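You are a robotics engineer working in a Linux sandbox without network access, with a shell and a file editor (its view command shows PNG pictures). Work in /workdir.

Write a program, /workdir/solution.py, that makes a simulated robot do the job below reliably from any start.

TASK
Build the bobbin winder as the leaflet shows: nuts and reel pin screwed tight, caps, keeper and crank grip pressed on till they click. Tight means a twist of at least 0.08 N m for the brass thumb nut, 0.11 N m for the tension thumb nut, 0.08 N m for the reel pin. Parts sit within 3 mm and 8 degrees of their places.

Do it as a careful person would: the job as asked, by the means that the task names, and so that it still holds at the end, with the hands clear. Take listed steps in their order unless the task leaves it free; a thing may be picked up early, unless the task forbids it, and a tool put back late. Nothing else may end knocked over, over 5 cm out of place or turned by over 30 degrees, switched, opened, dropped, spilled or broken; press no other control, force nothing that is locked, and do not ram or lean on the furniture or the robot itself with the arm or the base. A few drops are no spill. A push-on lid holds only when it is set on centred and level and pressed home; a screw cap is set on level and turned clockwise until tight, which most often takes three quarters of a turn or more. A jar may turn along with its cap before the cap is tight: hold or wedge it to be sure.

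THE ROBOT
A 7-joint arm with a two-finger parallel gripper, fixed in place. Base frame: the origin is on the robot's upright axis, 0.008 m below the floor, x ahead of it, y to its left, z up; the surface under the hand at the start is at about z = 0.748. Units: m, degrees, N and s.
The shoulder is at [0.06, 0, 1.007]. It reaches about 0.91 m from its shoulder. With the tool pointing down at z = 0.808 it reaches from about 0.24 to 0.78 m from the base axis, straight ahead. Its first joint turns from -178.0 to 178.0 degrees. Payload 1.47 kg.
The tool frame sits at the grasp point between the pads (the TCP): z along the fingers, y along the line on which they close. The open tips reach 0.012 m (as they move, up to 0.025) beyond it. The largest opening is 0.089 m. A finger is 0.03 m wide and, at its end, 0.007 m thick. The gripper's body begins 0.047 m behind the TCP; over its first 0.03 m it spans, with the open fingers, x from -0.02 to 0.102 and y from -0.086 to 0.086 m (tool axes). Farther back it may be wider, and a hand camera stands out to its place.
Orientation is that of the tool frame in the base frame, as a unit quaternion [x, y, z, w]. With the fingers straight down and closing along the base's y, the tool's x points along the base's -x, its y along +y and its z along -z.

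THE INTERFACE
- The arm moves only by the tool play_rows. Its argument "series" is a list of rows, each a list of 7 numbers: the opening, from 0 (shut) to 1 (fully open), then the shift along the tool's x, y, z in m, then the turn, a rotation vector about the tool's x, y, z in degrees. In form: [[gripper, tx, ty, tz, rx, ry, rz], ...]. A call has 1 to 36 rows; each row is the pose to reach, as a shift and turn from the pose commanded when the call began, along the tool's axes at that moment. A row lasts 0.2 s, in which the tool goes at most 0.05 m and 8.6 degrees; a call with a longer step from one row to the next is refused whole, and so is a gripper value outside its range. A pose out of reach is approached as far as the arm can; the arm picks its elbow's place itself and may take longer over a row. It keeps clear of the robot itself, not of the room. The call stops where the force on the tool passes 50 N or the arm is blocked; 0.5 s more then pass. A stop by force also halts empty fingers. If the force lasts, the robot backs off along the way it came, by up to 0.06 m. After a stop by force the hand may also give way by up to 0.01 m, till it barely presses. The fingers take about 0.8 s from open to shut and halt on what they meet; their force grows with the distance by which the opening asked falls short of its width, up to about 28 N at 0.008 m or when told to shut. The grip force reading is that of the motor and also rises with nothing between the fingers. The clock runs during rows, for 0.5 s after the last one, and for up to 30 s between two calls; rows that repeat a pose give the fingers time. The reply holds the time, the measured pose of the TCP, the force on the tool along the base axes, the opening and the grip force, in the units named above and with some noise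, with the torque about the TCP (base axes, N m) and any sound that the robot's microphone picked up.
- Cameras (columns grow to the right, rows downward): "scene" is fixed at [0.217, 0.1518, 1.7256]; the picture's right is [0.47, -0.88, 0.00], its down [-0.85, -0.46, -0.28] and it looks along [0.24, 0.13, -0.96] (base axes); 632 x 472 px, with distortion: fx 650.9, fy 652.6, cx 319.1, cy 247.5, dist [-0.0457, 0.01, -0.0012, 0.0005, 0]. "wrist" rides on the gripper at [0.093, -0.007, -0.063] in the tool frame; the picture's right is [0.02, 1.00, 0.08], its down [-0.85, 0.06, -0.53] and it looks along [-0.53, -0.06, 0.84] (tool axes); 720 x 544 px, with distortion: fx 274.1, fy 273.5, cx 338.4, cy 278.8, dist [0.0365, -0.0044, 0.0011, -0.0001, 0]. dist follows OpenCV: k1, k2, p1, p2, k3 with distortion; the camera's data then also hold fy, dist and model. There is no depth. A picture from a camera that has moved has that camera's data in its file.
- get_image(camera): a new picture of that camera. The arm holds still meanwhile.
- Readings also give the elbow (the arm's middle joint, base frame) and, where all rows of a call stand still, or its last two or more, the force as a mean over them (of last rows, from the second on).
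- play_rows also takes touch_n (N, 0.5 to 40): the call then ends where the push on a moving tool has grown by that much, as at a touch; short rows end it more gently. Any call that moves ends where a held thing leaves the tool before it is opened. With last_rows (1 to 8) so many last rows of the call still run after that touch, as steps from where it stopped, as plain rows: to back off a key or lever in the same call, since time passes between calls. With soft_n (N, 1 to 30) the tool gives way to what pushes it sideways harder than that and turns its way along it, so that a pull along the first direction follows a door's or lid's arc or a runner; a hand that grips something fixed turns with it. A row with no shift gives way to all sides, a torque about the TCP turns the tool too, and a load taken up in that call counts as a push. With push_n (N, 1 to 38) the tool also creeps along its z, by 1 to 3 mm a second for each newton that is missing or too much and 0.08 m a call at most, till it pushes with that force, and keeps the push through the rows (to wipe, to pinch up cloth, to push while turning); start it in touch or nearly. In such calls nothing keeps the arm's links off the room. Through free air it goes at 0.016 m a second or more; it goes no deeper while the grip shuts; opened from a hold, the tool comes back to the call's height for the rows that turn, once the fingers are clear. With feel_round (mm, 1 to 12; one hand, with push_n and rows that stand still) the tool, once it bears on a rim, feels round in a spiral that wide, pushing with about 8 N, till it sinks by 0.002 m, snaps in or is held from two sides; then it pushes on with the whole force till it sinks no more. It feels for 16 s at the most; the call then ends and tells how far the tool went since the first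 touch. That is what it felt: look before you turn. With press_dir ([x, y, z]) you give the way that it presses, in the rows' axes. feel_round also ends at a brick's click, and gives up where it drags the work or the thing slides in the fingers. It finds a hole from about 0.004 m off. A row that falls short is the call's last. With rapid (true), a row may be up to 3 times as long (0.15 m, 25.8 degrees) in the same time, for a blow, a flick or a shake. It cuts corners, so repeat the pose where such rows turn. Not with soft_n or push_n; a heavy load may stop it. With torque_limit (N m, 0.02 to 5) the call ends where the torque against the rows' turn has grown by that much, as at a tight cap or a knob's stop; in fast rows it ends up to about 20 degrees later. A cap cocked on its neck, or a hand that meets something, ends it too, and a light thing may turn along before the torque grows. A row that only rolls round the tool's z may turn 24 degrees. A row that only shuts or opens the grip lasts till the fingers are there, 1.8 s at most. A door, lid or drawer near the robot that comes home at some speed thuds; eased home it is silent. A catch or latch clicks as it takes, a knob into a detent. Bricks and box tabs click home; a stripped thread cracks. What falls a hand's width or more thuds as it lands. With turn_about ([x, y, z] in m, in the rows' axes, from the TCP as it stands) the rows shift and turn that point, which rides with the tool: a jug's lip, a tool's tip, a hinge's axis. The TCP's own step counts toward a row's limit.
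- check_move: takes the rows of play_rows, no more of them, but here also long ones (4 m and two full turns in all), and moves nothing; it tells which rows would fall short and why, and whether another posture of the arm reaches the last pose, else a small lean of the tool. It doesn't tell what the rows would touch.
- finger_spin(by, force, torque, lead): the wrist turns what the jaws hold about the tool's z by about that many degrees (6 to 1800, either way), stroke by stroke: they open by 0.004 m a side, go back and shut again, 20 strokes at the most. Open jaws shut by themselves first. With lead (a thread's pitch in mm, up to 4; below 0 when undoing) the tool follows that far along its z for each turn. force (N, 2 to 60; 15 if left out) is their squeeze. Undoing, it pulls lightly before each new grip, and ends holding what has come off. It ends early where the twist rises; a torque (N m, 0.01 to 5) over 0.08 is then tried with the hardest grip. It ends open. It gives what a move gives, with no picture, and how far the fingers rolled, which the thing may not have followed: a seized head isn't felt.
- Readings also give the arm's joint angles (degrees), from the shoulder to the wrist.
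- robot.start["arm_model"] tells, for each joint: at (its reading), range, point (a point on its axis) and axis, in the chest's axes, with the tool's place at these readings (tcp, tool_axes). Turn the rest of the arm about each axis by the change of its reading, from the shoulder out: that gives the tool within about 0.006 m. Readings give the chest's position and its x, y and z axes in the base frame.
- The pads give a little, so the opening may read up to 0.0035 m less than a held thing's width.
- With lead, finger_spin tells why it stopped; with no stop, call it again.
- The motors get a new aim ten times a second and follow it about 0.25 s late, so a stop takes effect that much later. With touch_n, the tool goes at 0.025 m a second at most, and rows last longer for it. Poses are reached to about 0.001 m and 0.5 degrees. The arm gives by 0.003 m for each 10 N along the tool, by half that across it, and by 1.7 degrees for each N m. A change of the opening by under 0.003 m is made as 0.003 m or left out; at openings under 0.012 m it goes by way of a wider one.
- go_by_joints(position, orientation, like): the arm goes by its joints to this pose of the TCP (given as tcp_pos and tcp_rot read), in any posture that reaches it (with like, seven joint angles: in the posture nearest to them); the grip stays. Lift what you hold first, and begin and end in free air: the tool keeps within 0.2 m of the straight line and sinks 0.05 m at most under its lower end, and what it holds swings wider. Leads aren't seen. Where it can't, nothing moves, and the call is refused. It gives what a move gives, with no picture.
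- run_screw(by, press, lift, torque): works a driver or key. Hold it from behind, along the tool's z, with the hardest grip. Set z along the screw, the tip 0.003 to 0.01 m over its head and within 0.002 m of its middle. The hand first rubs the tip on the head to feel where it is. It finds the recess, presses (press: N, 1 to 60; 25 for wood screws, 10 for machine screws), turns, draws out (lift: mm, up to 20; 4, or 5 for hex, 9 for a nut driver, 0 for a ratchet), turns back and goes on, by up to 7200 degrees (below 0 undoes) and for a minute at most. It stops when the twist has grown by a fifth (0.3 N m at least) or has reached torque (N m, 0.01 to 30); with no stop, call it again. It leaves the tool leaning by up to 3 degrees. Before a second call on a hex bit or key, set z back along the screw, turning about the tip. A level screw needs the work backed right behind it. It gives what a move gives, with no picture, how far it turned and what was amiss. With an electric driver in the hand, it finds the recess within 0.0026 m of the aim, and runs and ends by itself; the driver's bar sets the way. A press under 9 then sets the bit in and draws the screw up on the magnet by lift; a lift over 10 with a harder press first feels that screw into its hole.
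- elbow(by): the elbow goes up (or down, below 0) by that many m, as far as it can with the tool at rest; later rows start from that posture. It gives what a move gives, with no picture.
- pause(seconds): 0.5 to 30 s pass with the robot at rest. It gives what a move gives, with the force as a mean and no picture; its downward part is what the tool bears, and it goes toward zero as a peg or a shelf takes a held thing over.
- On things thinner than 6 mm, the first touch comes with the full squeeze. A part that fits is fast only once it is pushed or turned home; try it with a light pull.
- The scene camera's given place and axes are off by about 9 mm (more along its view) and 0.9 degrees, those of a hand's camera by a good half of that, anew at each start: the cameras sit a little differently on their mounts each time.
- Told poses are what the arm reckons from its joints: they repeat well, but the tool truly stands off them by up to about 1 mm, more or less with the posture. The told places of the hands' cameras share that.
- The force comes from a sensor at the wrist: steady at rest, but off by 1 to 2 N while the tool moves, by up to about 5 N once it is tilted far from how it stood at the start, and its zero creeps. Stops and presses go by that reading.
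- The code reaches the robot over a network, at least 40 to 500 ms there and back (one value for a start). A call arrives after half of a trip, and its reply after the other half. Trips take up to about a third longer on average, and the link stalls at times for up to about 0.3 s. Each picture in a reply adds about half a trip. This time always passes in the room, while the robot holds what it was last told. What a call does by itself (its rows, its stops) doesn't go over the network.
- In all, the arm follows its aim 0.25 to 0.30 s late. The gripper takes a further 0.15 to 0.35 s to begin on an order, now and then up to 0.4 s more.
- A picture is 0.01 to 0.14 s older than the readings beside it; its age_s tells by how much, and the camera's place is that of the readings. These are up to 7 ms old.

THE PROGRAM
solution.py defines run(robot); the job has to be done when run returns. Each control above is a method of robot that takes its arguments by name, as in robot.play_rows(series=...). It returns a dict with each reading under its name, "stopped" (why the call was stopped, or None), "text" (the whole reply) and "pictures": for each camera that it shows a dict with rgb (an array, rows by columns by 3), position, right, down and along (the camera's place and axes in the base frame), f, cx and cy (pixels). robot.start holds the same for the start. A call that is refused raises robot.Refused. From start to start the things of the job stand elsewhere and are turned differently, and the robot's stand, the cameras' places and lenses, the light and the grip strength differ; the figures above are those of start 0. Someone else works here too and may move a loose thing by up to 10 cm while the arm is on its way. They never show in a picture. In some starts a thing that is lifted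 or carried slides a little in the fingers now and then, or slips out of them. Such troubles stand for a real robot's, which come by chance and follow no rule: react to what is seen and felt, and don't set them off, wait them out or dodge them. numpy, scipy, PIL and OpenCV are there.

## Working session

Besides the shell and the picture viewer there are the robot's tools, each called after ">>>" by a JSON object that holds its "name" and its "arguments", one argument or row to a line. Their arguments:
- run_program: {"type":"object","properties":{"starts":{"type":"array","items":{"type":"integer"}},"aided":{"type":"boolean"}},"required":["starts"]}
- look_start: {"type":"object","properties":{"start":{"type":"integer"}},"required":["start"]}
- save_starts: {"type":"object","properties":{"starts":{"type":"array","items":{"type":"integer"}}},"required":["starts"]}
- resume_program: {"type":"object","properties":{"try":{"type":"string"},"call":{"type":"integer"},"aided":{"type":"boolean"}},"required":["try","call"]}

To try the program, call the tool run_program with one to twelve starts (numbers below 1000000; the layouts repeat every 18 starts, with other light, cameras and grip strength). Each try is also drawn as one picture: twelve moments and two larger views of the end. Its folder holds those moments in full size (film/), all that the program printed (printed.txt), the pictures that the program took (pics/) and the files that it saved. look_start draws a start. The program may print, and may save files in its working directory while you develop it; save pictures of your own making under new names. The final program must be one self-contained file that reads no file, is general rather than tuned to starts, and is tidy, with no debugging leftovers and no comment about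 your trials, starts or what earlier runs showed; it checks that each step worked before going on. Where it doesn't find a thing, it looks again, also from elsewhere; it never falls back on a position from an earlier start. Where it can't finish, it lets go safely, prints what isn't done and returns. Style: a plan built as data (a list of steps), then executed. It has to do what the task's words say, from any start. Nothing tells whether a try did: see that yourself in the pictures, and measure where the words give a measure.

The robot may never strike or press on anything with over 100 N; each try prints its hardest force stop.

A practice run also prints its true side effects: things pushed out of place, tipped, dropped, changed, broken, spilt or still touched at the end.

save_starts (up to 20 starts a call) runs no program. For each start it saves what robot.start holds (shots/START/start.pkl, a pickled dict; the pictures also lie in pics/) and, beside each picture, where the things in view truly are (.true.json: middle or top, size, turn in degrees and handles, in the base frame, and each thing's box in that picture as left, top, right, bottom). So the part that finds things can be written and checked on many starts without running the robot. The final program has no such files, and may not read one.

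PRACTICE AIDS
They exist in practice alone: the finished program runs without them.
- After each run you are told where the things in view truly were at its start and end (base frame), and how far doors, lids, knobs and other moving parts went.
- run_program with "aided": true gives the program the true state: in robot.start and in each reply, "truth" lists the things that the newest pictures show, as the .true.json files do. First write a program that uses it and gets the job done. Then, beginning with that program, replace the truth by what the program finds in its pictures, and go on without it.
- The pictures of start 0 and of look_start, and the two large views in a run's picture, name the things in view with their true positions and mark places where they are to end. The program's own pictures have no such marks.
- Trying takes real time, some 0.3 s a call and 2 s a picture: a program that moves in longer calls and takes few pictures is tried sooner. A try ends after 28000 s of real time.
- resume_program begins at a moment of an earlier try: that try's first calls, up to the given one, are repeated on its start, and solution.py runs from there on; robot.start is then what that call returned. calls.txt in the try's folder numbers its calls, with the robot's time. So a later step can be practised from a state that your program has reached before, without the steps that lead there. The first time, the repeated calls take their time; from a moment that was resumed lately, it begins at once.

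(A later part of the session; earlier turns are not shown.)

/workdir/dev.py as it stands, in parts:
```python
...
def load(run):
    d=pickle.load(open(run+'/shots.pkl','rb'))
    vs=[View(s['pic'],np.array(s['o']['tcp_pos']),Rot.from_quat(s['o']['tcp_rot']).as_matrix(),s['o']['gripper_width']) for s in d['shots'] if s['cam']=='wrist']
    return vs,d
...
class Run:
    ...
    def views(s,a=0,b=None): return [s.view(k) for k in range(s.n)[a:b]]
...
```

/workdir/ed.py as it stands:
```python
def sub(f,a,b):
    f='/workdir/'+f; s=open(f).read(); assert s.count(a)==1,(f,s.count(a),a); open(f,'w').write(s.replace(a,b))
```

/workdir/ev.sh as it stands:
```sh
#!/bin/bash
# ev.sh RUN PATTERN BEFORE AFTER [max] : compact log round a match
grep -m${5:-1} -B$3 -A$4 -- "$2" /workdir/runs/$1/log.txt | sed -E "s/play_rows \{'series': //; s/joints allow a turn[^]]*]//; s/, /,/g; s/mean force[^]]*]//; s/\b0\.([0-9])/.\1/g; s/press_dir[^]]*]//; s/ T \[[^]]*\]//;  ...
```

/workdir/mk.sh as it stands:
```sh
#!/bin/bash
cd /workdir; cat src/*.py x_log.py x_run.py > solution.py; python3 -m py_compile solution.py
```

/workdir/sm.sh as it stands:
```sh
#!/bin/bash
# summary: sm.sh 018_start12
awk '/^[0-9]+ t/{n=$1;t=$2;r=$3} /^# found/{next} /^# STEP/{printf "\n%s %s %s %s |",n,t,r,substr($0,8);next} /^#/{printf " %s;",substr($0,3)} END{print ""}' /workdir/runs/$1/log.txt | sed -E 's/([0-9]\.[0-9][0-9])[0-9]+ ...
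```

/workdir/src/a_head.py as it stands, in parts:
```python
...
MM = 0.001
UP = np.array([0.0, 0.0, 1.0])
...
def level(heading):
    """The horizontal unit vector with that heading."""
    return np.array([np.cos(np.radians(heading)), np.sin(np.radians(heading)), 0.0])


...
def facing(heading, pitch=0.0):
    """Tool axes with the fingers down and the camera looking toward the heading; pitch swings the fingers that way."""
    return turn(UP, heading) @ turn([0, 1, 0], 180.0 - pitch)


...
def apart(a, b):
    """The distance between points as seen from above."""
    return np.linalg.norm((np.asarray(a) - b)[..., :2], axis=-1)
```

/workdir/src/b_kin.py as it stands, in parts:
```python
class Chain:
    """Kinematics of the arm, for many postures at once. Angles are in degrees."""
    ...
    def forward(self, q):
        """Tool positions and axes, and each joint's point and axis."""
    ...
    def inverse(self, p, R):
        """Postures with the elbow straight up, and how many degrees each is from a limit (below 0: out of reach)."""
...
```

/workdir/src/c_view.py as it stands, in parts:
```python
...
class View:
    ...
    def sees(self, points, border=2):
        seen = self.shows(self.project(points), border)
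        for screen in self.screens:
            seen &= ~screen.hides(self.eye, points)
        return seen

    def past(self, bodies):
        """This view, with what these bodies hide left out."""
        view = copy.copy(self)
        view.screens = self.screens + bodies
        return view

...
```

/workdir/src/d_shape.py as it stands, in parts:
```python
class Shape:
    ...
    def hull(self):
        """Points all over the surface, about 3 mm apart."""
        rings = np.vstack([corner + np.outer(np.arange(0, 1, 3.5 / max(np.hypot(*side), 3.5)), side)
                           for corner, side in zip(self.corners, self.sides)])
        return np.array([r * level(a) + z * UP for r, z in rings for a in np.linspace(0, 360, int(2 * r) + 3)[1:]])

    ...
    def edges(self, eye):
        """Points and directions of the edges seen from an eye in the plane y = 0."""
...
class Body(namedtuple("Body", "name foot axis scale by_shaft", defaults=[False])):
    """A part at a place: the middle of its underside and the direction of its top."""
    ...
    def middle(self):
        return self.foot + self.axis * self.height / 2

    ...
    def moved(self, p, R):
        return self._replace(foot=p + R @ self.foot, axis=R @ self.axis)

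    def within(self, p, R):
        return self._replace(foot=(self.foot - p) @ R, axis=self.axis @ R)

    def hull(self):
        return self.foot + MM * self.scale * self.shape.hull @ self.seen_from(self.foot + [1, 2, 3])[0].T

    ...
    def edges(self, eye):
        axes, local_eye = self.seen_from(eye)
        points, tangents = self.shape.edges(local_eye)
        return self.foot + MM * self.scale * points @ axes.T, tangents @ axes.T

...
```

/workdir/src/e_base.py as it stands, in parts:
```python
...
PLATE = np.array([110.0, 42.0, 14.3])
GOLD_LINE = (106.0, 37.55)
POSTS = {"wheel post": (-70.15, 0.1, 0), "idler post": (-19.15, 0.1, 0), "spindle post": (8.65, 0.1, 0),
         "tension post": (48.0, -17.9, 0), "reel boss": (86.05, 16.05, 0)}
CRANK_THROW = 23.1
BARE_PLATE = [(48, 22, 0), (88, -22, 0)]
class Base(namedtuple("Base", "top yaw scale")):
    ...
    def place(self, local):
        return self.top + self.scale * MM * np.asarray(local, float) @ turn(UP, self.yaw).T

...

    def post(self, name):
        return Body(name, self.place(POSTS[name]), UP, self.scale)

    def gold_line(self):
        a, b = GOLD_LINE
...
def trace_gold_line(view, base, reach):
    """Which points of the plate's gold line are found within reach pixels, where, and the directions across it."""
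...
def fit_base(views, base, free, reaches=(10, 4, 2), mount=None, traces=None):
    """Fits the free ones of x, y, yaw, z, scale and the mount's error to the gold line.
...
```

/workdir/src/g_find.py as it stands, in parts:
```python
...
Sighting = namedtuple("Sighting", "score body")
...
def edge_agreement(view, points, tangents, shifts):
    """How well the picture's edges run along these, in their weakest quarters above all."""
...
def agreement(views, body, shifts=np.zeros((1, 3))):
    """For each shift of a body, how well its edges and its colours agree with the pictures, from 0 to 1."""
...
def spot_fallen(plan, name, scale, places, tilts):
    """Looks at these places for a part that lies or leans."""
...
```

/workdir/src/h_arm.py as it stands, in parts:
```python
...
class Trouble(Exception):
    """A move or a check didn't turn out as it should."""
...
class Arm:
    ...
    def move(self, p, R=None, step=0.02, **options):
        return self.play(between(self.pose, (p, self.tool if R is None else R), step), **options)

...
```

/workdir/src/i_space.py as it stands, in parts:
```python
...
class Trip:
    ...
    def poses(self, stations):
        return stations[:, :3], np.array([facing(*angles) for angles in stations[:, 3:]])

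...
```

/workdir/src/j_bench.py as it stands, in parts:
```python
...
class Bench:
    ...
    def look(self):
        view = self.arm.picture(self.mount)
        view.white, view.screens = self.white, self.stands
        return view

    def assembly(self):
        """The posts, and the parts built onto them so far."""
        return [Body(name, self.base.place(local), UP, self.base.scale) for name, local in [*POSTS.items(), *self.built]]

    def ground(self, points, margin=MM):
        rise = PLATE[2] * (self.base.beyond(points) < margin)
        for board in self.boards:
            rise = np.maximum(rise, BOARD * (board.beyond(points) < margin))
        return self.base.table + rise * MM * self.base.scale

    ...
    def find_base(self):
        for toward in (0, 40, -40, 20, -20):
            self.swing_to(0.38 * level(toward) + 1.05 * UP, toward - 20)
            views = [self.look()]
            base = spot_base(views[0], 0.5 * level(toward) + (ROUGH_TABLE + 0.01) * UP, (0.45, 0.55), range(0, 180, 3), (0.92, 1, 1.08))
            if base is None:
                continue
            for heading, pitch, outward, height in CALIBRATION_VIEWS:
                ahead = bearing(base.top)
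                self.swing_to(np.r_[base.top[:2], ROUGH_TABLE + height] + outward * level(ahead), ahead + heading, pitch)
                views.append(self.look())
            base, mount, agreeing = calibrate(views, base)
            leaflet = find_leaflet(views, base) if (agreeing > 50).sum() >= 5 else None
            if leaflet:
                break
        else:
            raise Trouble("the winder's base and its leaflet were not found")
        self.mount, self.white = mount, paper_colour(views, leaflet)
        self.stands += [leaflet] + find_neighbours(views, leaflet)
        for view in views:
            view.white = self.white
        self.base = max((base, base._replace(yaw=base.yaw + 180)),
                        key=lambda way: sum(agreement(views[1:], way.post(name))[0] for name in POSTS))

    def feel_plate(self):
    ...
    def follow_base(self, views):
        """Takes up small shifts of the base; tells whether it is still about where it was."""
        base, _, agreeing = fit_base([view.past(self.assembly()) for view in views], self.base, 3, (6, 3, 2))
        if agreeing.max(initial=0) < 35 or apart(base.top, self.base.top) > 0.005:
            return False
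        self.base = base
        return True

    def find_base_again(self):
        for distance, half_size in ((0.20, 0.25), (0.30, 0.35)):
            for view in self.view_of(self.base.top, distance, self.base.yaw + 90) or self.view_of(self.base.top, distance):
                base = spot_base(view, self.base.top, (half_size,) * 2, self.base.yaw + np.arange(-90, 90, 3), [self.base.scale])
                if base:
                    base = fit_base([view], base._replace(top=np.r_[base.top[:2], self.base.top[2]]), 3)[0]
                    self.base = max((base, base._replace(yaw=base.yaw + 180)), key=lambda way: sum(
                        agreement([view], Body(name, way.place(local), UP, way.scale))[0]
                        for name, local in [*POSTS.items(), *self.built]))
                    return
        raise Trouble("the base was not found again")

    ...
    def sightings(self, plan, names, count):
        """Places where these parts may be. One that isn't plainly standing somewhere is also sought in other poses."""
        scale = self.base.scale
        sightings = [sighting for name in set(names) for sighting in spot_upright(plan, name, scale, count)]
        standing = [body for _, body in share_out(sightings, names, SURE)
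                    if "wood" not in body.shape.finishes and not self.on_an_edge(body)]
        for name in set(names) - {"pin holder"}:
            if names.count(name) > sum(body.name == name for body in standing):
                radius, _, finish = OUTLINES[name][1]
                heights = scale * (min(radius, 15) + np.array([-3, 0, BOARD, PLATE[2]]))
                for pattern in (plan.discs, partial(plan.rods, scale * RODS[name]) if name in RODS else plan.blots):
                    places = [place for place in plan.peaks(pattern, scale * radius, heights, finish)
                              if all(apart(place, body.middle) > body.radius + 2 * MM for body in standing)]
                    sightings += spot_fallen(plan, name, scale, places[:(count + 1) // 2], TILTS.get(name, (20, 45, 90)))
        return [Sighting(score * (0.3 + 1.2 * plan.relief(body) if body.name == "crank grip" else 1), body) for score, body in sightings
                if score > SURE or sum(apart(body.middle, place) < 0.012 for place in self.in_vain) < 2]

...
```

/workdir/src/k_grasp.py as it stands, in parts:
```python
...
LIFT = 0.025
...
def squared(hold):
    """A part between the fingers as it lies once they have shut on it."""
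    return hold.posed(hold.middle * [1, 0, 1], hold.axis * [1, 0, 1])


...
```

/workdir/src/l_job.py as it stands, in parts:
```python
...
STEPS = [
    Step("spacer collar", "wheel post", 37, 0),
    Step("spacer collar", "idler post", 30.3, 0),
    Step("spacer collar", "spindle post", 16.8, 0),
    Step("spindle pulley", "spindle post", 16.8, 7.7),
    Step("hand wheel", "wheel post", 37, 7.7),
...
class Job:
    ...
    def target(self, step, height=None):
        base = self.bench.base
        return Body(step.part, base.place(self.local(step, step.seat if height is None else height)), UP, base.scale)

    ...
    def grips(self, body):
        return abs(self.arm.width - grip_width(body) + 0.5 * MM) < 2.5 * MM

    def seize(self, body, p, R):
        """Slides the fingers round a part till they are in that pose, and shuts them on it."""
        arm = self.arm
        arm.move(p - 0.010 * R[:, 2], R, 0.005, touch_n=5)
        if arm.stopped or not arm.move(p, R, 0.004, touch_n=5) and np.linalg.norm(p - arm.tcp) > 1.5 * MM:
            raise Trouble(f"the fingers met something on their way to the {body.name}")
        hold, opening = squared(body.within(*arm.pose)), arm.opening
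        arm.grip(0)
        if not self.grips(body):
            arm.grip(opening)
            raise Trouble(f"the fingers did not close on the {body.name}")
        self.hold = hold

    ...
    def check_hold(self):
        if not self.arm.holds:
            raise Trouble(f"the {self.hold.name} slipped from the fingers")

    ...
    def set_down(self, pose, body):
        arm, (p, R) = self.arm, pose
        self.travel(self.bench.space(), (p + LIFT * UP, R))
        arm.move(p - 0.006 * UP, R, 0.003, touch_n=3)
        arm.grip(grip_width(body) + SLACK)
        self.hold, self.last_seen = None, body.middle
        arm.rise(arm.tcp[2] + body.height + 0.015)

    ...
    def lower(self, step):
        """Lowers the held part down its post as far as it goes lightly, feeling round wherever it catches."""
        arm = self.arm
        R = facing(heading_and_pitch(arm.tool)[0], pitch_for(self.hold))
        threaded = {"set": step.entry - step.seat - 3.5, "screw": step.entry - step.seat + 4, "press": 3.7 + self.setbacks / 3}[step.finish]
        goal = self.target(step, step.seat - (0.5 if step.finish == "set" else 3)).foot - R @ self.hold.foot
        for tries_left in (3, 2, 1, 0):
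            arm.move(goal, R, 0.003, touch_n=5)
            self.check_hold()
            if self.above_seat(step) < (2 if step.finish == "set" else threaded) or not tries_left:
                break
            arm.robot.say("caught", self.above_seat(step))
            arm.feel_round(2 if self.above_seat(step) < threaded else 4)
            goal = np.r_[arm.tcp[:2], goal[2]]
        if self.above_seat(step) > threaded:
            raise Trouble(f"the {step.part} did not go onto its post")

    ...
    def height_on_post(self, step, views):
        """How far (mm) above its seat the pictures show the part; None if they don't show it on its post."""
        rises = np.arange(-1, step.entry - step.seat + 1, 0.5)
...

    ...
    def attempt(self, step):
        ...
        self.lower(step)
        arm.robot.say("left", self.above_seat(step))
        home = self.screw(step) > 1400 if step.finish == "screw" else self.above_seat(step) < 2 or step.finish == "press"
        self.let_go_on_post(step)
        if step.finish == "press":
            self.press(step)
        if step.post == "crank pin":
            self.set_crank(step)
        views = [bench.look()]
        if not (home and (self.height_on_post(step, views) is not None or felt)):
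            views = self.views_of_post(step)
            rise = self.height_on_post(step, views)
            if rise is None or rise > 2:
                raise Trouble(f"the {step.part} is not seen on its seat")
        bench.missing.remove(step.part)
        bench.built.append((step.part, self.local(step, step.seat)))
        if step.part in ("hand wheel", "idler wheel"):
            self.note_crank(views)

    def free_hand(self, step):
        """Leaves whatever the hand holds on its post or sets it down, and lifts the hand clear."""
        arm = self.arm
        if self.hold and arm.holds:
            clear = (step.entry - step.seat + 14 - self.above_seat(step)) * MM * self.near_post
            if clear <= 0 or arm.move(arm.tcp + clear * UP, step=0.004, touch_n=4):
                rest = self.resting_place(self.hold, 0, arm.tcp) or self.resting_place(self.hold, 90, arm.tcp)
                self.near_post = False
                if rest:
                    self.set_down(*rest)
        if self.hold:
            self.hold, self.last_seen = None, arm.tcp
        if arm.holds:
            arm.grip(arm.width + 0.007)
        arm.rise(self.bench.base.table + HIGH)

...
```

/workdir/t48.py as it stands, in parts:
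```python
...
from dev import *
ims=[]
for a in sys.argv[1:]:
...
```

```bash
cd /workdir && ./sm.sh 023_start83 | grep "collar |" | grep caught | cut -c1-250; ./sm.sh 021_start56 | grep "collar |" | grep caught| cut -c1-250; ./sm.sh 024_start1052 | grep "grip |" | cut -c1-700; ./sm.sh 024_start911 | grep "idler cap |" | cut -c1-700;  ./sm.sh 023_start78 | grep "keeper |" | cut -c1-400; python3 - <<'EOF'
import glob,re,collections,numpy as np
D=collections.defaultdict(list)
for f in sorted(glob.glob('runs/02[1-5]_start*/log.txt')):
    want=False
    for l in open(f):
        if l.startswith('# STEP'): part=l[7:].strip(); want=False
        if l.startswith('# left'): want=True; left=float(l.split()[2])
        if l.startswith('# TROUBLE'): want=False
        if l.startswith('# onpost') and want: D[part].append((float(l.split()[2]),float(l.split()[3]),left)); want=False
for k,v in D.items():
    v=np.array(v); print(k,len(v),'unseen',(v[:,0]<=.16).sum(),'high',[tuple(np.round(x,2).tolist()) for x in v if x[0]>.16 and x[1]>2][:6], 'left>2:',(v[:,2]>2).sum())
EOF
```

```text
96 t319 r471 spacer collar | take [0. 0. 26.91] [-40. 0.]; seen .55 [-1.65 .31]; inhand [0 0]; caught 36.95; left -.18; onpost .64 .0;
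115 t352 r498 spacer collar | take [-15.3 -0. 25.64] [-40. 0.]; seen .83 [.11 .27]; take [0. 0. 26.91] [-120. 0.]; seen .45 [.09 .26]; inhand [0 0]; caught 27.07; left -.56; onpost .03 -.5; onpost .87 .0;
84 t142 r189 spacer collar | take [0. 0. 26.82] [-130. 0.]; seen .51 [.48 -.18]; inhand [0 0]; caught 27.52; left -.69; onpost .87 1.0;
104 t175 r219 spacer collar | take [0. 0. 26.82] [-100. 0.]; seen .61 [.65 -.19]; inhand [0 0]; caught 28.95; left -.39; onpost .04 .5; onpost .87 .0;
319 t737 r999 crank grip | crank 2.52; take [-13.99 0. 28.95] [-234. 20.]; seen .11 [-2.89 -2.68]; DROPPED crank grip; TROUBLE the held thing left the tool; crank 2.10; take [-14.04 0. 28.84] [-121. 20.]; seen .30 [.25 1.08]; take [0. -0. 31.22] [-80. 0.]; seen .40 [.09 -2.22]; inhand [0 0]; caught 14.25; left 9.86; pressed [.62 .03 -3.14] [3.2 -.2 47.7]; TROUBLE the crank grip did not click; onpost .01 13.5; crank 2.35; take [-13.89 -0. 30.17] [-102. 20.]; seen .52 [-.3 .28]; take [0. 0. 31.22] [-90. 0.]; seen .35 [-.45 -.92]; inhand [0 0]; left .17; pressed [-.44 .19 -1.04] [-5.5 1.7 18.8]; crank 2.91; onpost .48 1.5;
319 t725 r966 idler cap | take [0. 0. 27.63] [-100. 0.]; seen .52 [-.2 -.28]; DROPPED idler cap; TROUBLE the held thing left the tool; take [12. -0. 32.67] [-40. 0.]; seen .37 [.97 -.54]; inhand [0 0]; caught 8.04; left 4.67; pressed [-.51 -.05 -3.61] [-6. -3.8 44.7]; TROUBLE the idler cap did not click; onpost .02 .5; take [-10.15 -0. 27.53] [-130. -10.]; seen .73 [-.11 -.14]; inhand [0 0]; left 1.17; pressed [.32 .44 .09] [-5.2 -2.7 31.]; onpost 1.04 1.0;
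351 t716 r818 bobbin keeper | take [0. 0. 27.62] [90. 0.]; seen .66 [.13 2.12]; inhand [0 0]; caught 7.23; left .41; pressed [.78 .23 -.54] [-2.6 -2.7 27.1]; onpost 1.13 1.0;
spacer collar 121 unseen 3 high [] left>2: 0
spindle pulley 39 unseen 0 high [] left>2: 0
hand wheel 39 unseen 0 high [] left>2: 0
idler wheel 39 unseen 0 high [(0.6, 5.0, 0.51)] left>2: 2
brass thumb nut 38 unseen 0 high [] left>2: 38
idler cap 36 unseen 0 high [] left>2: 1
crank grip 34 unseen 0 high [] left>2: 1
bobbin 34 unseen 0 high [] left>2: 0
bobbin keeper 31 unseen 1 high [] left>2: 3
tension disc 60 unseen 0 high [(0.47, 7.0, 0.11)] left>2: 1
tension spring 29 unseen 3 high [] left>2: 0
tension thumb nut 27 unseen 0 high [] left>2: 27
reel pin 23 unseen 0 high [] left>2: 23
felt washer 23 unseen 0 high [] left>2: 0
thread reel 22 unseen 0 high [] left>2: 0
reel cap 22 unseen 0 high [] left>2: 1
```

```bash
cd /workdir && python3 - <<'EOF'
from ed import sub
f='src/j_bench.py'
sub(f,'''        base, _, agreeing = fit_base([view.past(self.assembly()) for view in views], self.base, 3, (6, 3, 2))
        if agreeing.max(initial=0) < 35 or apart(base.top, self.base.top) > 0.005:
            return False
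        self.base = base
        return True
''','''        screened = [view.past(self.assembly()) for view in views]
        base, _, agreeing = fit_base(screened, self.base, 3, (6, 3, 2))
        if sum(trace_gold_line(view, base, 2)[0][SHORT_SIDES].sum() for view in screened) < 12:
            base = self.slid_lengthwise(views, base)
        if agreeing.max(initial=0) < 30 or apart(base.top, self.base.top) > 0.006:
            return False
        self.base = base
        return True

    def slid_lengthwise(self, views, base):
        """The base, slid along itself till what stands on it fits the pictures; for when they don't show its ends."""
        shifts, bodies = np.outer(np.arange(-8, 8.1, 0.25) * MM, level(base.yaw)), self.assembly(base)
        scores = -np.linalg.norm(shifts, axis=1)
        for view, body in itertools.product(views, bodies):
            points, tangents = body.edges(view.eye)
            seen = view.past([other for other in bodies if other is not body]).sees(points)
            if seen.sum() >= 8:
                scores += seen.sum() * edge_agreement(view, points[seen], tangents[seen], shifts)
        return base._replace(top=base.top + shifts[scores.argmax()])
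''')
sub(f,'''    def assembly(self):
        """The posts, and the parts built onto them so far."""
        return [Body(name, self.base.place(local), UP, self.base.scale) for name, local in [*POSTS.items(), *self.built]]
''','''    def assembly(self, base=None):
        """The posts, and the parts built onto them so far."""
        base = base or self.base
        return [Body(name, base.place(local), UP, base.scale) for name, local in [*POSTS.items(), *self.built]]
''')
sub(f,'''                    self.base = max((base, base._replace(yaw=base.yaw + 180)), key=lambda way: sum(
                        agreement([view], Body(name, way.place(local), UP, way.scale))[0]
                        for name, local in [*POSTS.items(), *self.built]))
                    return
''','''                    self.base = self.right_way_round([view], base)
                    return
''')
sub(f,'''        self.base = max((base, base._replace(yaw=base.yaw + 180)),
                        key=lambda way: sum(agreement(views[1:], way.post(name))[0] for name in POSTS))
''','''        self.base = self.right_way_round(views[1:], base)

    def right_way_round(self, views, base):
        return max(base, base._replace(yaw=base.yaw + 180), key=lambda way: sum(agreement(views, body)[0] for body in self.assembly(way)))
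''')
sub('src/e_base.py','''    def post(self, name):
        return Body(name, self.place(POSTS[name]), UP, self.scale)

''','')
sub('src/e_base.py','''GOLD_LINE = (106.0, 37.55)
''','''GOLD_LINE = (106.0, 37.55)
# Which of the points on the gold line lie at the plate's ends.
SHORT_SIDES = slice(100, None)
''')
sub(f,'''        for name in set(names) - {"pin holder"}:
            if names.count''','''        for body in standing:
            lying = spot_fallen(plan, body.name, scale, [np.r_[body.middle[:2], self.base.table]], [90])
            sightings += [Sighting(0.87 * score, other) for score, other in lying if 70 < other.tilt < 110]
        for name in set(names) - {"pin holder"}:
            if names.count''')
sub(f,'''"""Places where these parts may be. One that isn't plainly standing somewhere is also sought in other poses."""''','''"""Places where these parts may be. One that seems to stand may lie there; any other is sought everywhere in all poses."""''')
f='src/l_job.py'
sub(f,'''        hold, opening = squared(body.within(*arm.pose)), arm.opening
''','''        hold, opening = squared(body.within(*arm.pose)), arm.opening
        if body.hull()[:, 2].max() < self.bench.ground(body.middle) + 0.005:
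            arm.move(p - 0.003 * UP, R, 0.001, touch_n=2)  # Round a flat part the finger tips have to touch down.
''')
sub(f,'''        if not self.arm.holds:
            raise Trouble(f"the {self.hold.name} slipped''','''        if not self.grips(self.hold):
            raise Trouble(f"the {self.hold.name} slipped''')
sub(f,'''        arm.move(p - 0.006 * UP, R, 0.003, touch_n=3)
''','''        arm.move(p - LIFT * UP, R, 0.003, touch_n=3)
''')
sub(f,'''            goal = np.r_[arm.tcp[:2], goal[2]]
''','''            if apart(self.hold.moved(*arm.pose).foot, self.target(step).foot) > (3.5 + self.setbacks / 3) * MM:
                raise Trouble(f"the {step.part} slid off its post")
            goal = np.r_[arm.tcp[:2], goal[2]]
''')
sub(f,'''        views = [bench.look()]
        if not (home and (self.height_on_post(step, views) is not None or felt)):
''','''        views = [bench.look()]
        rise = self.height_on_post(step, views)
        if not (home and (felt or rise is not None and rise <= 2)):
''')
sub(f,'''        if self.hold and arm.holds:
            clear''','''        if self.hold and arm.holds:
            if not self.grips(self.hold):  # It has slid down, and hangs by a thinner piece.
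                self.hold = self.hold.moved(0.8 * LIFT * -UP @ arm.tool, np.eye(3))
                arm.rise(arm.tcp[2] + LIFT)
            clear''')
EOF
grep -n "way.post\|\.post(" src/*.py; ./mk.sh; for r in 1803 1847; do grep -A3 "^# take bobbin keeper" runs/025_start$r/log.txt | grep play_rows | sed -E 's/ t[0-9].*\} / /; s/ h.*//' | head -4| tr '\n' ' '; done
```

```text
385 [0.615, 0.2825, 0.7729] 413 [0.4995, 0.1161, 0.7736] 432 [0.4985, 0.1168, 0.7729] 487 [0.6005, 0.2085, 0.7887] 531 [0.3027, 0.3878, 0.7862] 556 [0.3708, 0.1988, 0.7806] 593 [0.3936, 0.1784, 0.7809] 630 [0.3978, 0.1774, 0.7806] 
```

```bash
cd /workdir && python3 t48.py "bobbin keeper:25:1803:499,116,743:395:411" "bobbin keeper:25:1803:498,117,743:416:430" "bobbin keeper:25:1847:371,199,750:538:554" "bobbin keeper:25:1847:394,178,750:575:591"
```

```text
bobbin keeper:25:1803:499,116,743:395:411 6 0s UP [(0.5, [1.0, 0.0, 0.0], 0, 0)] FALL [(0.66, [1.0, 1.0, -1.0], 87, 127), (0.66, [1.0, 1.0, -1.0], 88, 129)]
bobbin keeper:25:1803:498,117,743:416:430 4 0s UP [(0.47, [-0.0, -1.0, -0.0], 0, 0)] FALL [(0.73, [0.0, -1.0, -1.0], 90, -56), (0.71, [0.0, -0.0, 0.0], 87, 126)]
bobbin keeper:25:1847:371,199,750:538:554 4 0s UP [(0.54, [0.0, 0.0, 0.0], 0, 0)] FALL [(0.82, [0.0, -1.0, 0.0], 88, -88), (0.82, [0.0, -1.0, 0.0], 88, -85)]
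bobbin keeper:25:1847:394,178,750:575:591 4 0s UP [(0.52, [1.0, 1.0, 0.0], 0, 0)] FALL [(0.86, [1.0, 1.0, -0.0], 87, -19), (0.62, [1.0, 1.0, 0.0], 85, 160)]
```

View /workdir/v/a.png

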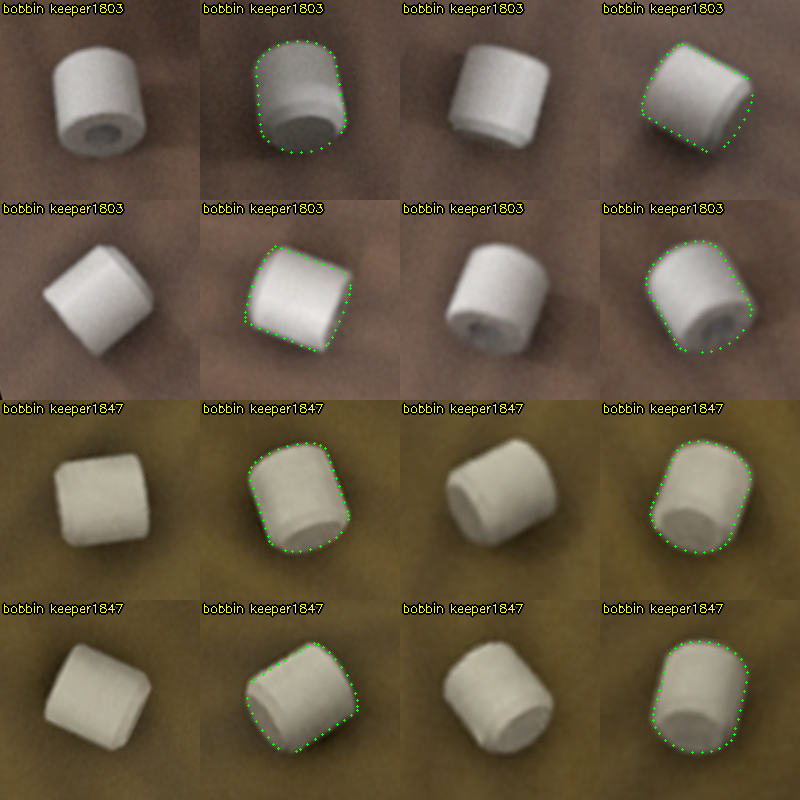

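```bash
cd /workdir && ./ev.sh 025_start1847 "TROUBLE the arm stopped short" 6 2 1; echo; grep -n "passed 50\|passes 50\|force on the tool passed\|stops so far" runs/025_start975/log.txt | head -2 | cut -c1-60; ./ev.sh 025_start975 "stops so far" 7 1 1;  python3 - <<'EOF'
from dev import *
for st in (1833,1845):
    r=Run(25,st); last=None
    for s in r.d['shots']:
        for t in s['truth'] or []:
            if t['name']=='winder base' and (last is None or np.linalg.norm(np.array(t['centre'])-last)>.0013): last=np.array(t['centre']); print(st,s['n'],t['centre'],t['yaw'],STEPS[max(0,sum(w['n']<s['n'] for w in r.d['states'])-1)].part)
EOF
```

```text
175 t396 3,touch_n: 5} [.3471,.3326,.777] h-230 p0 F [.0,.5,.1] w .028 .0 
176 t398 2} [.3478,.3329,.7765] h-230 p0 F [-.3,.3,-.1] w .0179 27.6 
177 t399 3} [.3477,.3322,.8013] h-230 p0 F [-.3,.3,-.6] w .0179 28.0 
178 t400 elbow {by: .2} [.3475,.3324,.8012] h-230 p0 F [-.2,.4,-.5] w .0179 27.8 out of reach,approached as far as the arm can: row 1
179 t402 11} [.3523,.3685,.8019] h-229 p-24 F [-.4,.2,-.9] w .0179 28.0 out of reach,approached as far as the arm can: row 6 (row 6: joint 1 at its end (1 is at the shoul
180 t403 5} [.3524,.3685,.8018] h-229 p-24 F [-.3,.4,-1.0] w .0179 27.9 out of reach,approached as far as the arm can: row 1 (row 1: joint 1 at its end (1 is at the shoul
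# TROUBLE the arm stopped short (held up or out of reach)
181 t404 elbow {by: .2} [.3523,.3684,.8017] h-229 p-24 F [-.4,.5,-.9] w .0179 28.2 out of reach,approached as far as the arm can: row 1
182 t406 7} [.3548,.4051,.8023] h-220 p0 F [-.5,.2,-.5] w .0179 27.9 

17:17 t30 r25 play_rows {'series': (6, [0.1351, 0.0009, -0.0
18:18 t32 r26 play_rows {'series': (8, [0.1351, 0.0, 0.0, -0
10 PIC 4
11 t17 go_by_joints {} [.503,.1998,.8976] h42 p25 F [-.2,-.1,.0] w .0887 .1
12 PIC 5
13 t20 go_by_joints {} [.5129,.2032,.9282] h62 p-20 F [-.3,.1,-.1] w .0887 .1
14 PIC 6
15 t24 2} [.5128,.2033,.9281] h62 p-20 F [-.4,.1,.1] w .0115 .0 
16 t28 13} [.6024,.2027,.7846] h-270 p0 F [-.4,-.1,.1] w .0115 .0 
17 t30 6,touch_n: 3} [.6045,.2024,.7754] h90 p0 F [-.3,-.1,.4] w .0115 .1 (the readings are from after the stop); 
18 t32 8} [.6043,.2023,.8609] h90 p0 F [-.3,-.1,-.1] w .0115 .1 
1833 2 [0.448, -0.083, 0.758] -19.0 spacer collar
1833 222 [0.445, -0.081, 0.758] -19.0 idler wheel
1833 802 [0.444, -0.082, 0.758] -20.0 tension thumb nut
1845 2 [0.45, 0.29, 0.769] -49.0 spacer collar
1845 107 [0.449, 0.289, 0.769] -48.0 spacer collar
1845 271 [0.448, 0.288, 0.769] -47.0 hand wheel
```

```bash
cd /workdir && cat src/b_kin.py src/i_space.py; grep -E "^(178|179|181|182|183|184|185) " runs/025_start1847/log.txt | sed -E 's/.* w 0/w/' | cut -c1-330; grep -c "joint 1 at its end" runs/02[3-5]*/log.txt | grep -v ":0"; grep -oE "stopped in row [0-9]+: .{40}" runs/025_start975/log.txt | cut -d: -f2 | sort | uniq -c
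```

```text
class Chain:
    """Kinematics of the arm, for many postures at once. Angles are in degrees."""

    def __init__(self, start):
        model = start["arm_model"]
        chest = np.array(start["chest position"])
        self.rest = np.array(model["at"])
        self.limits = np.array(model["range"])
        self.points = np.array(model["point"]) + chest
        self.axes = unit(model["axis"])
        self.tcp = np.array(model["tcp"]) + chest
        self.tool = Rot.from_matrix(np.array(model["tool_axes"]).T).as_matrix()

    def forward(self, q):
        """Tool positions and axes, and each joint's point and axis."""
        change = np.radians(np.atleast_2d(q) - self.rest)
        R, t = np.tile(np.eye(3), (len(change), 1, 1)), np.zeros((len(change), 3))
        points, axes = [], []
        for point, axis, angle in zip(self.points, self.axes, change.T):
            points.append(R @ point + t)
            axes.append(R @ axis)
            R = R @ Rot.from_rotvec(angle[:, None] * axis).as_matrix()
            t = points[-1] - R @ point
        return R @ self.tcp + t, R @ self.tool, np.stack(points, 1), np.stack(axes, 1)

    def inverse(self, p, R):
        """Postures with the elbow straight up, and how many degrees each is from a limit (below 0: out of reach)."""
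        p, R = np.reshape(p, (-1, 3)), np.reshape(R, (-1, 3, 3))
        wrist = p - 0.25 * R[:, :, 2] - self.points[0]
        q = np.tile([0.0, 15.0, 0.0, 110.0, 0.0, 60.0, 0.0], (len(p), 1))
        q[:, 0] = bearing(wrist.T)
        q[:, 6] = wrap(q[:, 0] - bearing(R[:, :, 1].T) - 90.0)
        free = [0, 1, 3, 4, 5, 6]
        for _ in range(30):
            at, axes_now, points, axes = self.forward(q)
            miss = np.hstack([p - at, 0.3 * Rot.from_matrix(R @ axes_now.transpose(0, 2, 1)).as_rotvec()])
            if np.abs(miss).max() < 1e-5:
                break
            J = np.concatenate([np.cross(axes, at[:, None] - points), 0.3 * axes], 2)[:, free]
            step = np.linalg.solve(J @ J.transpose(0, 2, 1) + 1e-4 * np.eye(6), J @ miss[:, :, None])[:, :, 0]
            q[:, free] += np.degrees(step / np.maximum(1.0, np.abs(step).max(1, keepdims=True) / 0.4))
            q[:, 3] = np.maximum(q[:, 3], 25.0)
        q[:, 6] = wrap(q[:, 6])
        margin = np.minimum(q - self.limits[:, 0], self.limits[:, 1] - q).min(1)
        margin = np.minimum(margin, q[:, 3] - 28.0)
        return q, np.where(np.abs(miss).max(1) < 3e-4, margin, -1.0)


FULL_WIDTH = 0.0888


def tip_reach(width):
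    """How far the finger tips stand beyond the TCP at that opening."""
    return np.sqrt(0.055 ** 2 - (width / 2 - 0.009) ** 2) - 0.0299


def finger_boxes(width, inner=None):
    """Boxes (low and high corner, tool frame) round the fingers as they go from that opening to the inner one."""
    out, tip = width / 2, tip_reach(width)
    face = out if inner is None else inner / 2
    end = max(tip, tip_reach(2 * face))
    one = np.array([[[-0.016, face, tip - 0.012], [0.016, out + 0.0075, end]],
                    [[-0.016, face, tip - 0.030], [0.016, out + 0.012, end - 0.012]],
                    [[-0.016, face, tip - 0.045], [0.016, out + 0.020, end - 0.030]],
                    [[-0.016, face + 0.002, tip - 0.075], [0.016, out + 0.038, end - 0.043]],
                    [[-0.016, min(face, 0.015), -0.100], [0.016, out + 0.042, end - 0.055]]])
    return np.concatenate([one, np.sort(one * [1, -1, 1], axis=1)])


# Corners, behind and left of the middle of the leaflet's lower edge, beyond which the arm doesn't go.
WALLS = np.array([(0.146, -9.0), (0.096, 0.306), (0.030, 0.420)])
NO_BOXES = np.zeros((0, 2, 3))


def box_distances(points, boxes):
    """For points (..., n, 3), the least distance of any of them from any box; below 0 inside one."""
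    gaps = np.abs(points[..., None, :] - boxes.mean(1)) - (boxes[:, 1] - boxes[:, 0]) / 2
    return (np.linalg.norm(np.maximum(gaps, 0), axis=-1) + np.minimum(gaps.max(-1), 0)).min((-1, -2), initial=1.0)


def box_points(boxes, count):
    shares = np.array(list(itertools.product(np.linspace(0, 1, count), repeat=3)))
    return (boxes[:, :1] + shares * (boxes[:, 1:] - boxes[:, :1])).reshape(-1, 3)


def heading_and_pitch(R):
    heading = bearing(R[:, 1]) - 90
    return heading, np.degrees(np.arctan2(R[:, 2] @ level(heading), -R[2, 2]))


class Space:
    """Where the hand can go, given the leaflets, the table's height and points on the small things."""

    def __init__(self, arm, stands, table, ground, points):
        self.arm, self.stands, self.table, self.ground, self.points = arm, stands, table, ground, points
        self.housing = np.array([[[-0.040, -0.054, -0.150], [0.040, 0.054, -0.075]],
                                 [[-0.060, -0.032, -0.132], [0.000, 0.032, -0.080]],
                                 [[-0.048, -0.048, -0.240], [0.048, 0.048, -0.150]],
                                 [[0.000, -0.020, -0.175], [arm.camera[0] + 0.02, 0.020, arm.camera[2] - 0.02]],
                                 arm.camera + [[-0.020, -0.024, -0.050], [0.034, 0.024, -0.012]],
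                                 arm.camera + [[-0.022, -0.024, -0.012], [0.014, 0.024, 0.017]]])

    def from_tall_things(self, points):
        """How far points are from the leaflets, from the wall, and from whatever stands out from it past the table's end."""
        spot = ((points - self.stands[0].foot) @ turn(UP, self.stands[0].heading))[..., None, :2]
        walls = (WALLS - spot).max(-1).min(-1)
        return np.min([walls] + [stand.distance(points) for stand in self.stands], 0)

    def postures(self, p, R):
        """The arm's postures for these poses, and whether each is within reach and keeps the arm clear."""
        q, margin = self.arm.chain.inverse(p, R)
        joints = self.arm.chain.forward(q)[2][:, 3:]
        links = np.concatenate([joints, (joints[:, 1:] + joints[:, :-1]) / 2], 1)
        fine = (margin > 6) & (np.abs(q[:, 6]) < 162) & (links[..., 2].min(1) > self.table + 0.075)
        for back, least in ((0.13, 0.195), (0.25, 0.175)):
            fine &= apart(p - back * R[:, :, 2], self.arm.chain.points[0]) > least
        return q, fine & (self.from_tall_things(links).min(1) > 0.055)

    def clearance(self, p, R, fingers, held=NO_BOXES):
        """For each pose, how far the hand stays from things; the bulk of the hand has to keep further off."""
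        near, bulk = np.concatenate([fingers, held]), self.housing + [[-0.003], [0.003]]
        boxes = np.concatenate([near, bulk])
        outline = p[:, None] + box_points(boxes, 3) @ R.transpose(0, 2, 1)
        lowest = outline[:, -27 * len(bulk):]
        gaps = [(lowest[..., 2] - self.ground(lowest)).min(1), self.from_tall_things(outline).min(1)]
        low, high = outline.min(1) - 0.015, outline.max(1) + 0.015
        gaps.append([box_distances((self.points[((self.points > a) & (self.points < b)).all(1)] - at) @ axes, boxes)
                     for at, axes, a, b in zip(p, R, low, high)])
        return np.min(gaps, 0)

    def allows(self, poses, fingers, least=0.002):
        """Whether the hand can be in each of these poses."""
        p, R = (np.array(column) for column in zip(*poses))
        return self.postures(p, R)[1] & (self.clearance(p, R, fingers) > least)

    def pick_of(self, poses, fingers, costs=0.0, least=0.0008):
        """The roomiest and handiest of these poses, or None if the hand can be in none."""
        p, R = (np.array(column) for column in zip(*poses))
        q, fine = self.postures(p, R)
        room = np.full(len(p), -1.0)
        room[fine] = self.clearance(p[fine], R[fine], fingers) if fine.any() else []
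        costs = costs + self.awkwardness(q, room)
        return poses[np.where(room > least, costs, np.inf).argmin()] if room.max() > least else None

    def awkwardness(self, q, room):
        roll = q[:, 6]
        return 4 * ramp(room, 0.008, 0) ** 2 + np.abs(roll - self.arm.joints[6]) / 400 + ramp(np.abs(roll), 110, 170)

    def route(self, goal, lowest, held=NO_BOXES):
        """Waypoints to a pose; None if no way is free."""
        return Trip(self, goal, lowest, held).waypoints()


class Trip:
    """A way for the hand to a pose, by stations of x, y, z, heading and pitch. Away from its ends it keeps above a height."""

    def __init__(self, space, goal, lowest, held):
        self.space, self.lowest, self.boxes = space, lowest, (finger_boxes(space.arm.width), held)
        self.ends = np.array([[*p, *heading_and_pitch(R)] for p, R in (space.arm.pose, goal)])
        outward = bearing(self.ends.T)
        self.ends[:, 3] = outward + (self.ends[:, 3] - outward) % 360
        self.room_at_ends = space.clearance(*self.poses(self.ends), *self.boxes)

    def poses(self, stations):
        return stations[:, :3], np.array([facing(*angles) for angles in stations[:, 3:]])

    def strides(self, a, b, length=0.016):
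        return np.maximum(np.linalg.norm((a - b)[..., :3], axis=-1) / length, np.linalg.norm((a - b)[..., 3:], axis=-1) / 8)

    def stations(self, corners, length=0.016):
        legs = [np.linspace(a, b, int(self.strides(a, b, length)) + 2)[1:] for a, b in zip(corners, corners[1:])]
        return np.vstack([corners[0], *legs])

    def open_at(self, stations):
        """Whether the hand can pass each of these stations."""
        (p, R), from_ends = self.poses(stations), self.strides(stations[:, None], self.ends)
        q, fine = self.space.postures(p, R)
        fine[1:] &= np.abs(np.diff(q, axis=0)).max(1) < 45
        fine |= from_ends[:, 0] < 3 * (not fine[0])
        slopes = self.ends[:, 2] + 0.5 * np.maximum(apart(p[:, None], self.ends[:, :3]) - 0.03, 0)
        fine &= p[:, 2] > np.minimum(slopes.min(1), max(self.lowest, self.ends[:, 2].min())) - MM
        least = (self.room_at_ends + MM * np.maximum(from_ends - 6, -1)).min(1).clip(max=0.009)
        return fine & (self.space.clearance(p, R, *self.boxes) > least)

    def is_open(self, corners):
        return self.open_at(self.stations(corners)).all()

    def over_the_top(self):
        """Corners of a way that goes up, across and down, as low as things allow; None if there is none."""
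        for height in max(*self.ends[:, 2], self.lowest) + np.array([0, 0.02, 0.04, 0.07, 0.11]):
            corners = self.ends[[0, 0, 1, 1]]
            corners[1:3, 2] = height
            if self.is_open(corners):
                return list(corners)
        return None

    def round_about(self):
        """Corners of a way found by branching out from both ends at random till the branches meet; None if they don't."""
        chance, trees = np.random.default_rng(0), [[[end]] for end in self.ends]
        leaflet = self.space.stands[0]
        alongs = np.sort((self.ends[:, :3] - leaflet.foot) @ level(leaflet.heading + 90))
        for side, scope in zip([0, 1] * 200, np.linspace(0.02, 0.3, 400)):
            right, left = np.clip(alongs + [-scope, scope], -0.26, 0.26)
            deep, along, rise, heading, pitch = chance.uniform((-0.31, right, 0, 40, -30), (-0.05, left, 0.6 * scope, 320, 10))
            place = leaflet.place(deep, along) + (0.08 + rise) * UP
            aim = np.array([*place, bearing(place) + heading, pitch])
            way = min(trees[side], key=lambda way: self.strides(way[-1], aim) * chance.uniform(1, 2))
            stations = self.stations([way[-1], np.where(chance.random(4)[[0, 0, 1, 2, 3]] < 0.6, aim, way[-1])])
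            stations = leading(stations, self.open_at(stations))
            if len(stations) > 2:
                way = way + [stations[-2]]
                trees[side].append(way)
                other = min(trees[1 - side], key=lambda other: self.strides(other[-1], way[-1]))
                if self.is_open([way[-1], other[-1]]):
                    return self.shortened((other + way[::-1]) if side else (way + other[::-1]))
        return None

    def shortened(self, corners):
        for k in range(len(corners) - 2, 0, -1):
            if self.is_open([corners[k - 1], corners[k + 1]]):
                del corners[k]
        return corners

    def waypoints(self):
        corners = self.over_the_top() or self.round_about()
        return corners and list(zip(*self.poses(self.stations(corners, 0.028))))
w.0179 27.8 out of reach, approached as far as the arm can: row 1
w.0179 28.0 out of reach, approached as far as the arm can: row 6 (row 6: joint 1 at its end (1 is at the shoulder); short by 0.009 m and 6.0 degrees) joints allow a turn about the tool's z of: [10.0, -330.0]
w.0179 28.2 out of reach, approached as far as the arm can: row 1
w.0179 27.9 joints allow a turn about the tool's z of: [30.0, -310.0]
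w.0179 27.9 joints allow a turn about the tool's z of: [30.0, -310.0] stopped in row 11: the force on the tool changed by as much as was asked; the commanded pose now lies on the row's line, as far along as the tool got
w.0285 0.0 mean force: [-0.37, 0.13, -0.34] joints allow a turn about the tool's z of: [30.0, -310.0]
w.0285 0.0 joints allow a turn about the tool's z of: [30.0, -310.0]
runs/024_start922/log.txt:15
runs/025_start1847/log.txt:3
      4  it sank and bears again, or is held from
     26  the force on the tool changed by as much
      1  the force on the tool passed its limit a
      3  the held thing left the tool; the comman
      2  the torque grew by the amount asked; the
```

```bash
cd /workdir && sed -n 178,179p runs/025_start1847/calls.txt | cut -c1-300; grep -c "at its end" runs/02[0-5]*/log.txt | grep -v ":0"; grep -h -o "joint [0-9] at its end" runs/02[0-5]*/log.txt | sort | uniq -c; grep "joint 1 at its end" runs/024_start922/log.txt | sed -E "s/ t[0-9].*\} / /; s/ F .*shoulder\);//; s/joints allow.*//" | cut -c1-120; grep -n "^# \(STEP\|TROUB\)" runs/024_start922/log.txt | head -20 | cut -c1-80; ./ev.sh 025_start975 "passed its limit" 7 2 1; grep -c "out of reach, appr" runs/02[345]*/log.txt | grep -v ":0"
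```

```text
178 400.1 s elbow
179 401.9 s play_rows
runs/020_start29/log.txt:20
runs/021_start56/log.txt:25
runs/024_start922/log.txt:15
runs/025_start1847/log.txt:3
     61 joint 1 at its end
424 [0.3258, 0.4739, 0.8574] h-158 p-16 short by 0.022 m and 4.0 degrees) 
426 [0.3273, 0.4745, 0.8578] h-158 p-16 short by 0.022 m and 4.0 degrees) 
428 [0.3286, 0.4741, 0.8585] h-158 p-16 short by 0.016 m and 6.0 degrees) 
470 [0.3266, 0.4756, 0.8572] h-157 p-15 short by 0.019 m and 3.0 degrees) 
472 [0.327, 0.4755, 0.8575] h-157 p-15 short by 0.023 m and 4.0 degrees) 
474 [0.3258, 0.4752, 0.8576] h-157 p-15 short by 0.013 m and 5.0 degrees) 
510 [0.3285, 0.4754, 0.8573] h-157 p-16 short by 0.019 m and 4.0 degrees) 
512 [0.328, 0.4751, 0.8575] h-158 p-16 short by 0.023 m and 4.0 degrees) 
514 [0.3281, 0.4751, 0.8575] h-158 p-16 short by 0.014 m and 6.0 degrees) 
545 [0.3245, 0.4743, 0.8579] h-158 p-16 short by 0.023 m and 4.0 degrees) 
547 [0.3252, 0.4734, 0.858] h-158 p-16 short by 0.024 m and 4.0 degrees) 
549 [0.3263, 0.4729, 0.8579] h-158 p-16 short by 0.014 m and 6.0 degrees) 
580 [0.3263, 0.4735, 0.8572] h-158 p-16 short by 0.022 m and 4.0 degrees) 
582 [0.3282, 0.4745, 0.8571] h-158 p-16 short by 0.022 m and 4.0 degrees) 
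584 [0.3269, 0.474, 0.8584] h-158 p-15 short by 0.012 m and 5.0 degrees) 
81:# STEP spacer collar
98:# TROUBLE the held thing left the tool
135:# STEP spacer collar
151:# TROUBLE the held thing left the tool
185:# STEP spacer collar
260:# TROUBLE the spacer collar was not found
344:# TROUBLE the spacer collar was not found
416:# TROUBLE the spacer collar was not found
493:# TROUBLE the spacer collar was not found
569:# TROUBLE the spacer collar was not found
640:# TROUBLE the spacer collar was not found
10 PIC 4
11 t17 go_by_joints {} [.503,.1998,.8976] h42 p25 F [-.2,-.1,.0] w .0887 .1
12 PIC 5
13 t20 go_by_joints {} [.5129,.2032,.9282] h62 p-20 F [-.3,.1,-.1] w .0887 .1
14 PIC 6
15 t24 2} [.5128,.2033,.9281] h62 p-20 F [-.4,.1,.1] w .0115 .0 
16 t28 13} [.6024,.2027,.7846] h-270 p0 F [-.4,-.1,.1] w .0115 .0 
17 t30 6,touch_n: 3} [.6045,.2024,.7754] h90 p0 F [-.3,-.1,.4] w .0115 .1 (the readings are from after the stop); 
18 t32 8} [.6043,.2023,.8609] h90 p0 F [-.3,-.1,-.1] w .0115 .1 
19 t34 2} [.6044,.2023,.8607] h90 p0 F [-.2,-.1,-.1] w .0885 .1 
runs/023_start72/log.txt:25
runs/023_start73/log.txt:2
runs/023_start74/log.txt:18
runs/023_start78/log.txt:26
runs/023_start81/log.txt:21
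runs/023_start83/log.txt:33
runs/023_start85/log.txt:23
runs/023_start86/log.txt:21
runs/023_start87/log.txt:24
runs/023_start905/log.txt:11
runs/024_start103/log.txt:36
runs/024_start1035/log.txt:12
runs/024_start1052/log.txt:42
runs/024_start90/log.txt:10
runs/024_start91/log.txt:7
runs/024_start911/log.txt:13
runs/024_start922/log.txt:20
runs/024_start924/log.txt:14
runs/024_start933/log.txt:19
runs/024_start975/log.txt:23
runs/025_start110/log.txt:48
runs/025_start1803/log.txt:9
runs/025_start1833/log.txt:19
runs/025_start1845/log.txt:41
runs/025_start1847/log.txt:57
runs/025_start1854/log.txt:6
runs/025_start1891/log.txt:17
runs/025_start911/log.txt:15
runs/025_start924/log.txt:7
runs/025_start975/log.txt:23
```

```bash
cd /workdir && grep -n "passed its limit" runs/025_start975/log.txt | cut -c1-420 | tail -1;  grep -c "passed its limit" runs/02[345]*/log.txt | grep -v ":0"; python3 - <<'EOF'
from dev import *
st=pickle.load(open(glob.glob('shots/*/start.pkl')[0],'rb')); c=Chain(st)
for r in (.3,.35,.38,.4,.42,.45,.5,.6):
    q,m=c.inverse(r*level(25)+.91*UP,facing(205)); q=q[0]; q2=q*[1,-1,1,1,1,1,1]+[-180,0,180,0,0,0,0]
    p=c.forward(np.linspace(q2,q,15))[0]; print(r,q,m,(p-p[0])[7])
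print(c.limits)
EOF
```

```text
17:17 t30 r25 play_rows {'series': (6, [0.1351, 0.0009, -0.0006, 0.0176, -0.081, 0.2429, 0.081]), 'touch_n': 3} [0.6045, 0.2024, 0.7754] h90 p0 F [-0.3, -0.1, 0.4] T [-0.03, -0.02, 0.0] w 0.0115 0.1 joints allow a turn about the tool's z of: [100.0, -320.0] stops so far: 1, the hardest at 50 N stopped in row 6: the force on the tool passed its limit at 50 N (the readings are from after the stop); the commanded pose i
runs/023_start72/log.txt:3
runs/023_start87/log.txt:1
runs/024_start922/log.txt:1
runs/025_start975/log.txt:1
0.3 [ 30.92 -44.22   0.   162.97  -0.01  61.25   5.92] [18.03] [-0.12 -0.07 -0.14]
0.35 [ 29.92 -31.08   0.   155.25  -0.01  55.83   4.92] [25.75] [-0.08 -0.05 -0.14]
0.38 [ 29.47 -24.14   0.   150.22  -0.01  53.93   4.47] [30.78] [-0.06 -0.03 -0.13]
0.4 [ 29.21 -19.82   0.   146.72  -0.    53.11   4.21] [34.28] [-0.05 -0.03 -0.11]
0.42 [ 28.98 -15.7    0.   143.1   -0.    52.6    3.98] [37.9] [-0.03 -0.02 -0.1 ]
0.45 [ 28.68  -9.81   0.   137.46  -0.    52.35   3.68] [43.54] [-0.02 -0.01 -0.07]
0.5 [ 28.27  -0.52   0.   127.42  -0.    53.1    3.27] [53.58] [-0. -0. -0.]
0.6 [ 27.67  17.46   0.   104.23  -0.    58.32   2.67] [76.23] [0.   0.   0.17]
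[[-175.  175.]
 [-116.  118.]
 [-175.  175.]
 [  -3.  181.]
 [-175.  175.]
 [ -95.  178.]
 [-175.  175.]]
```

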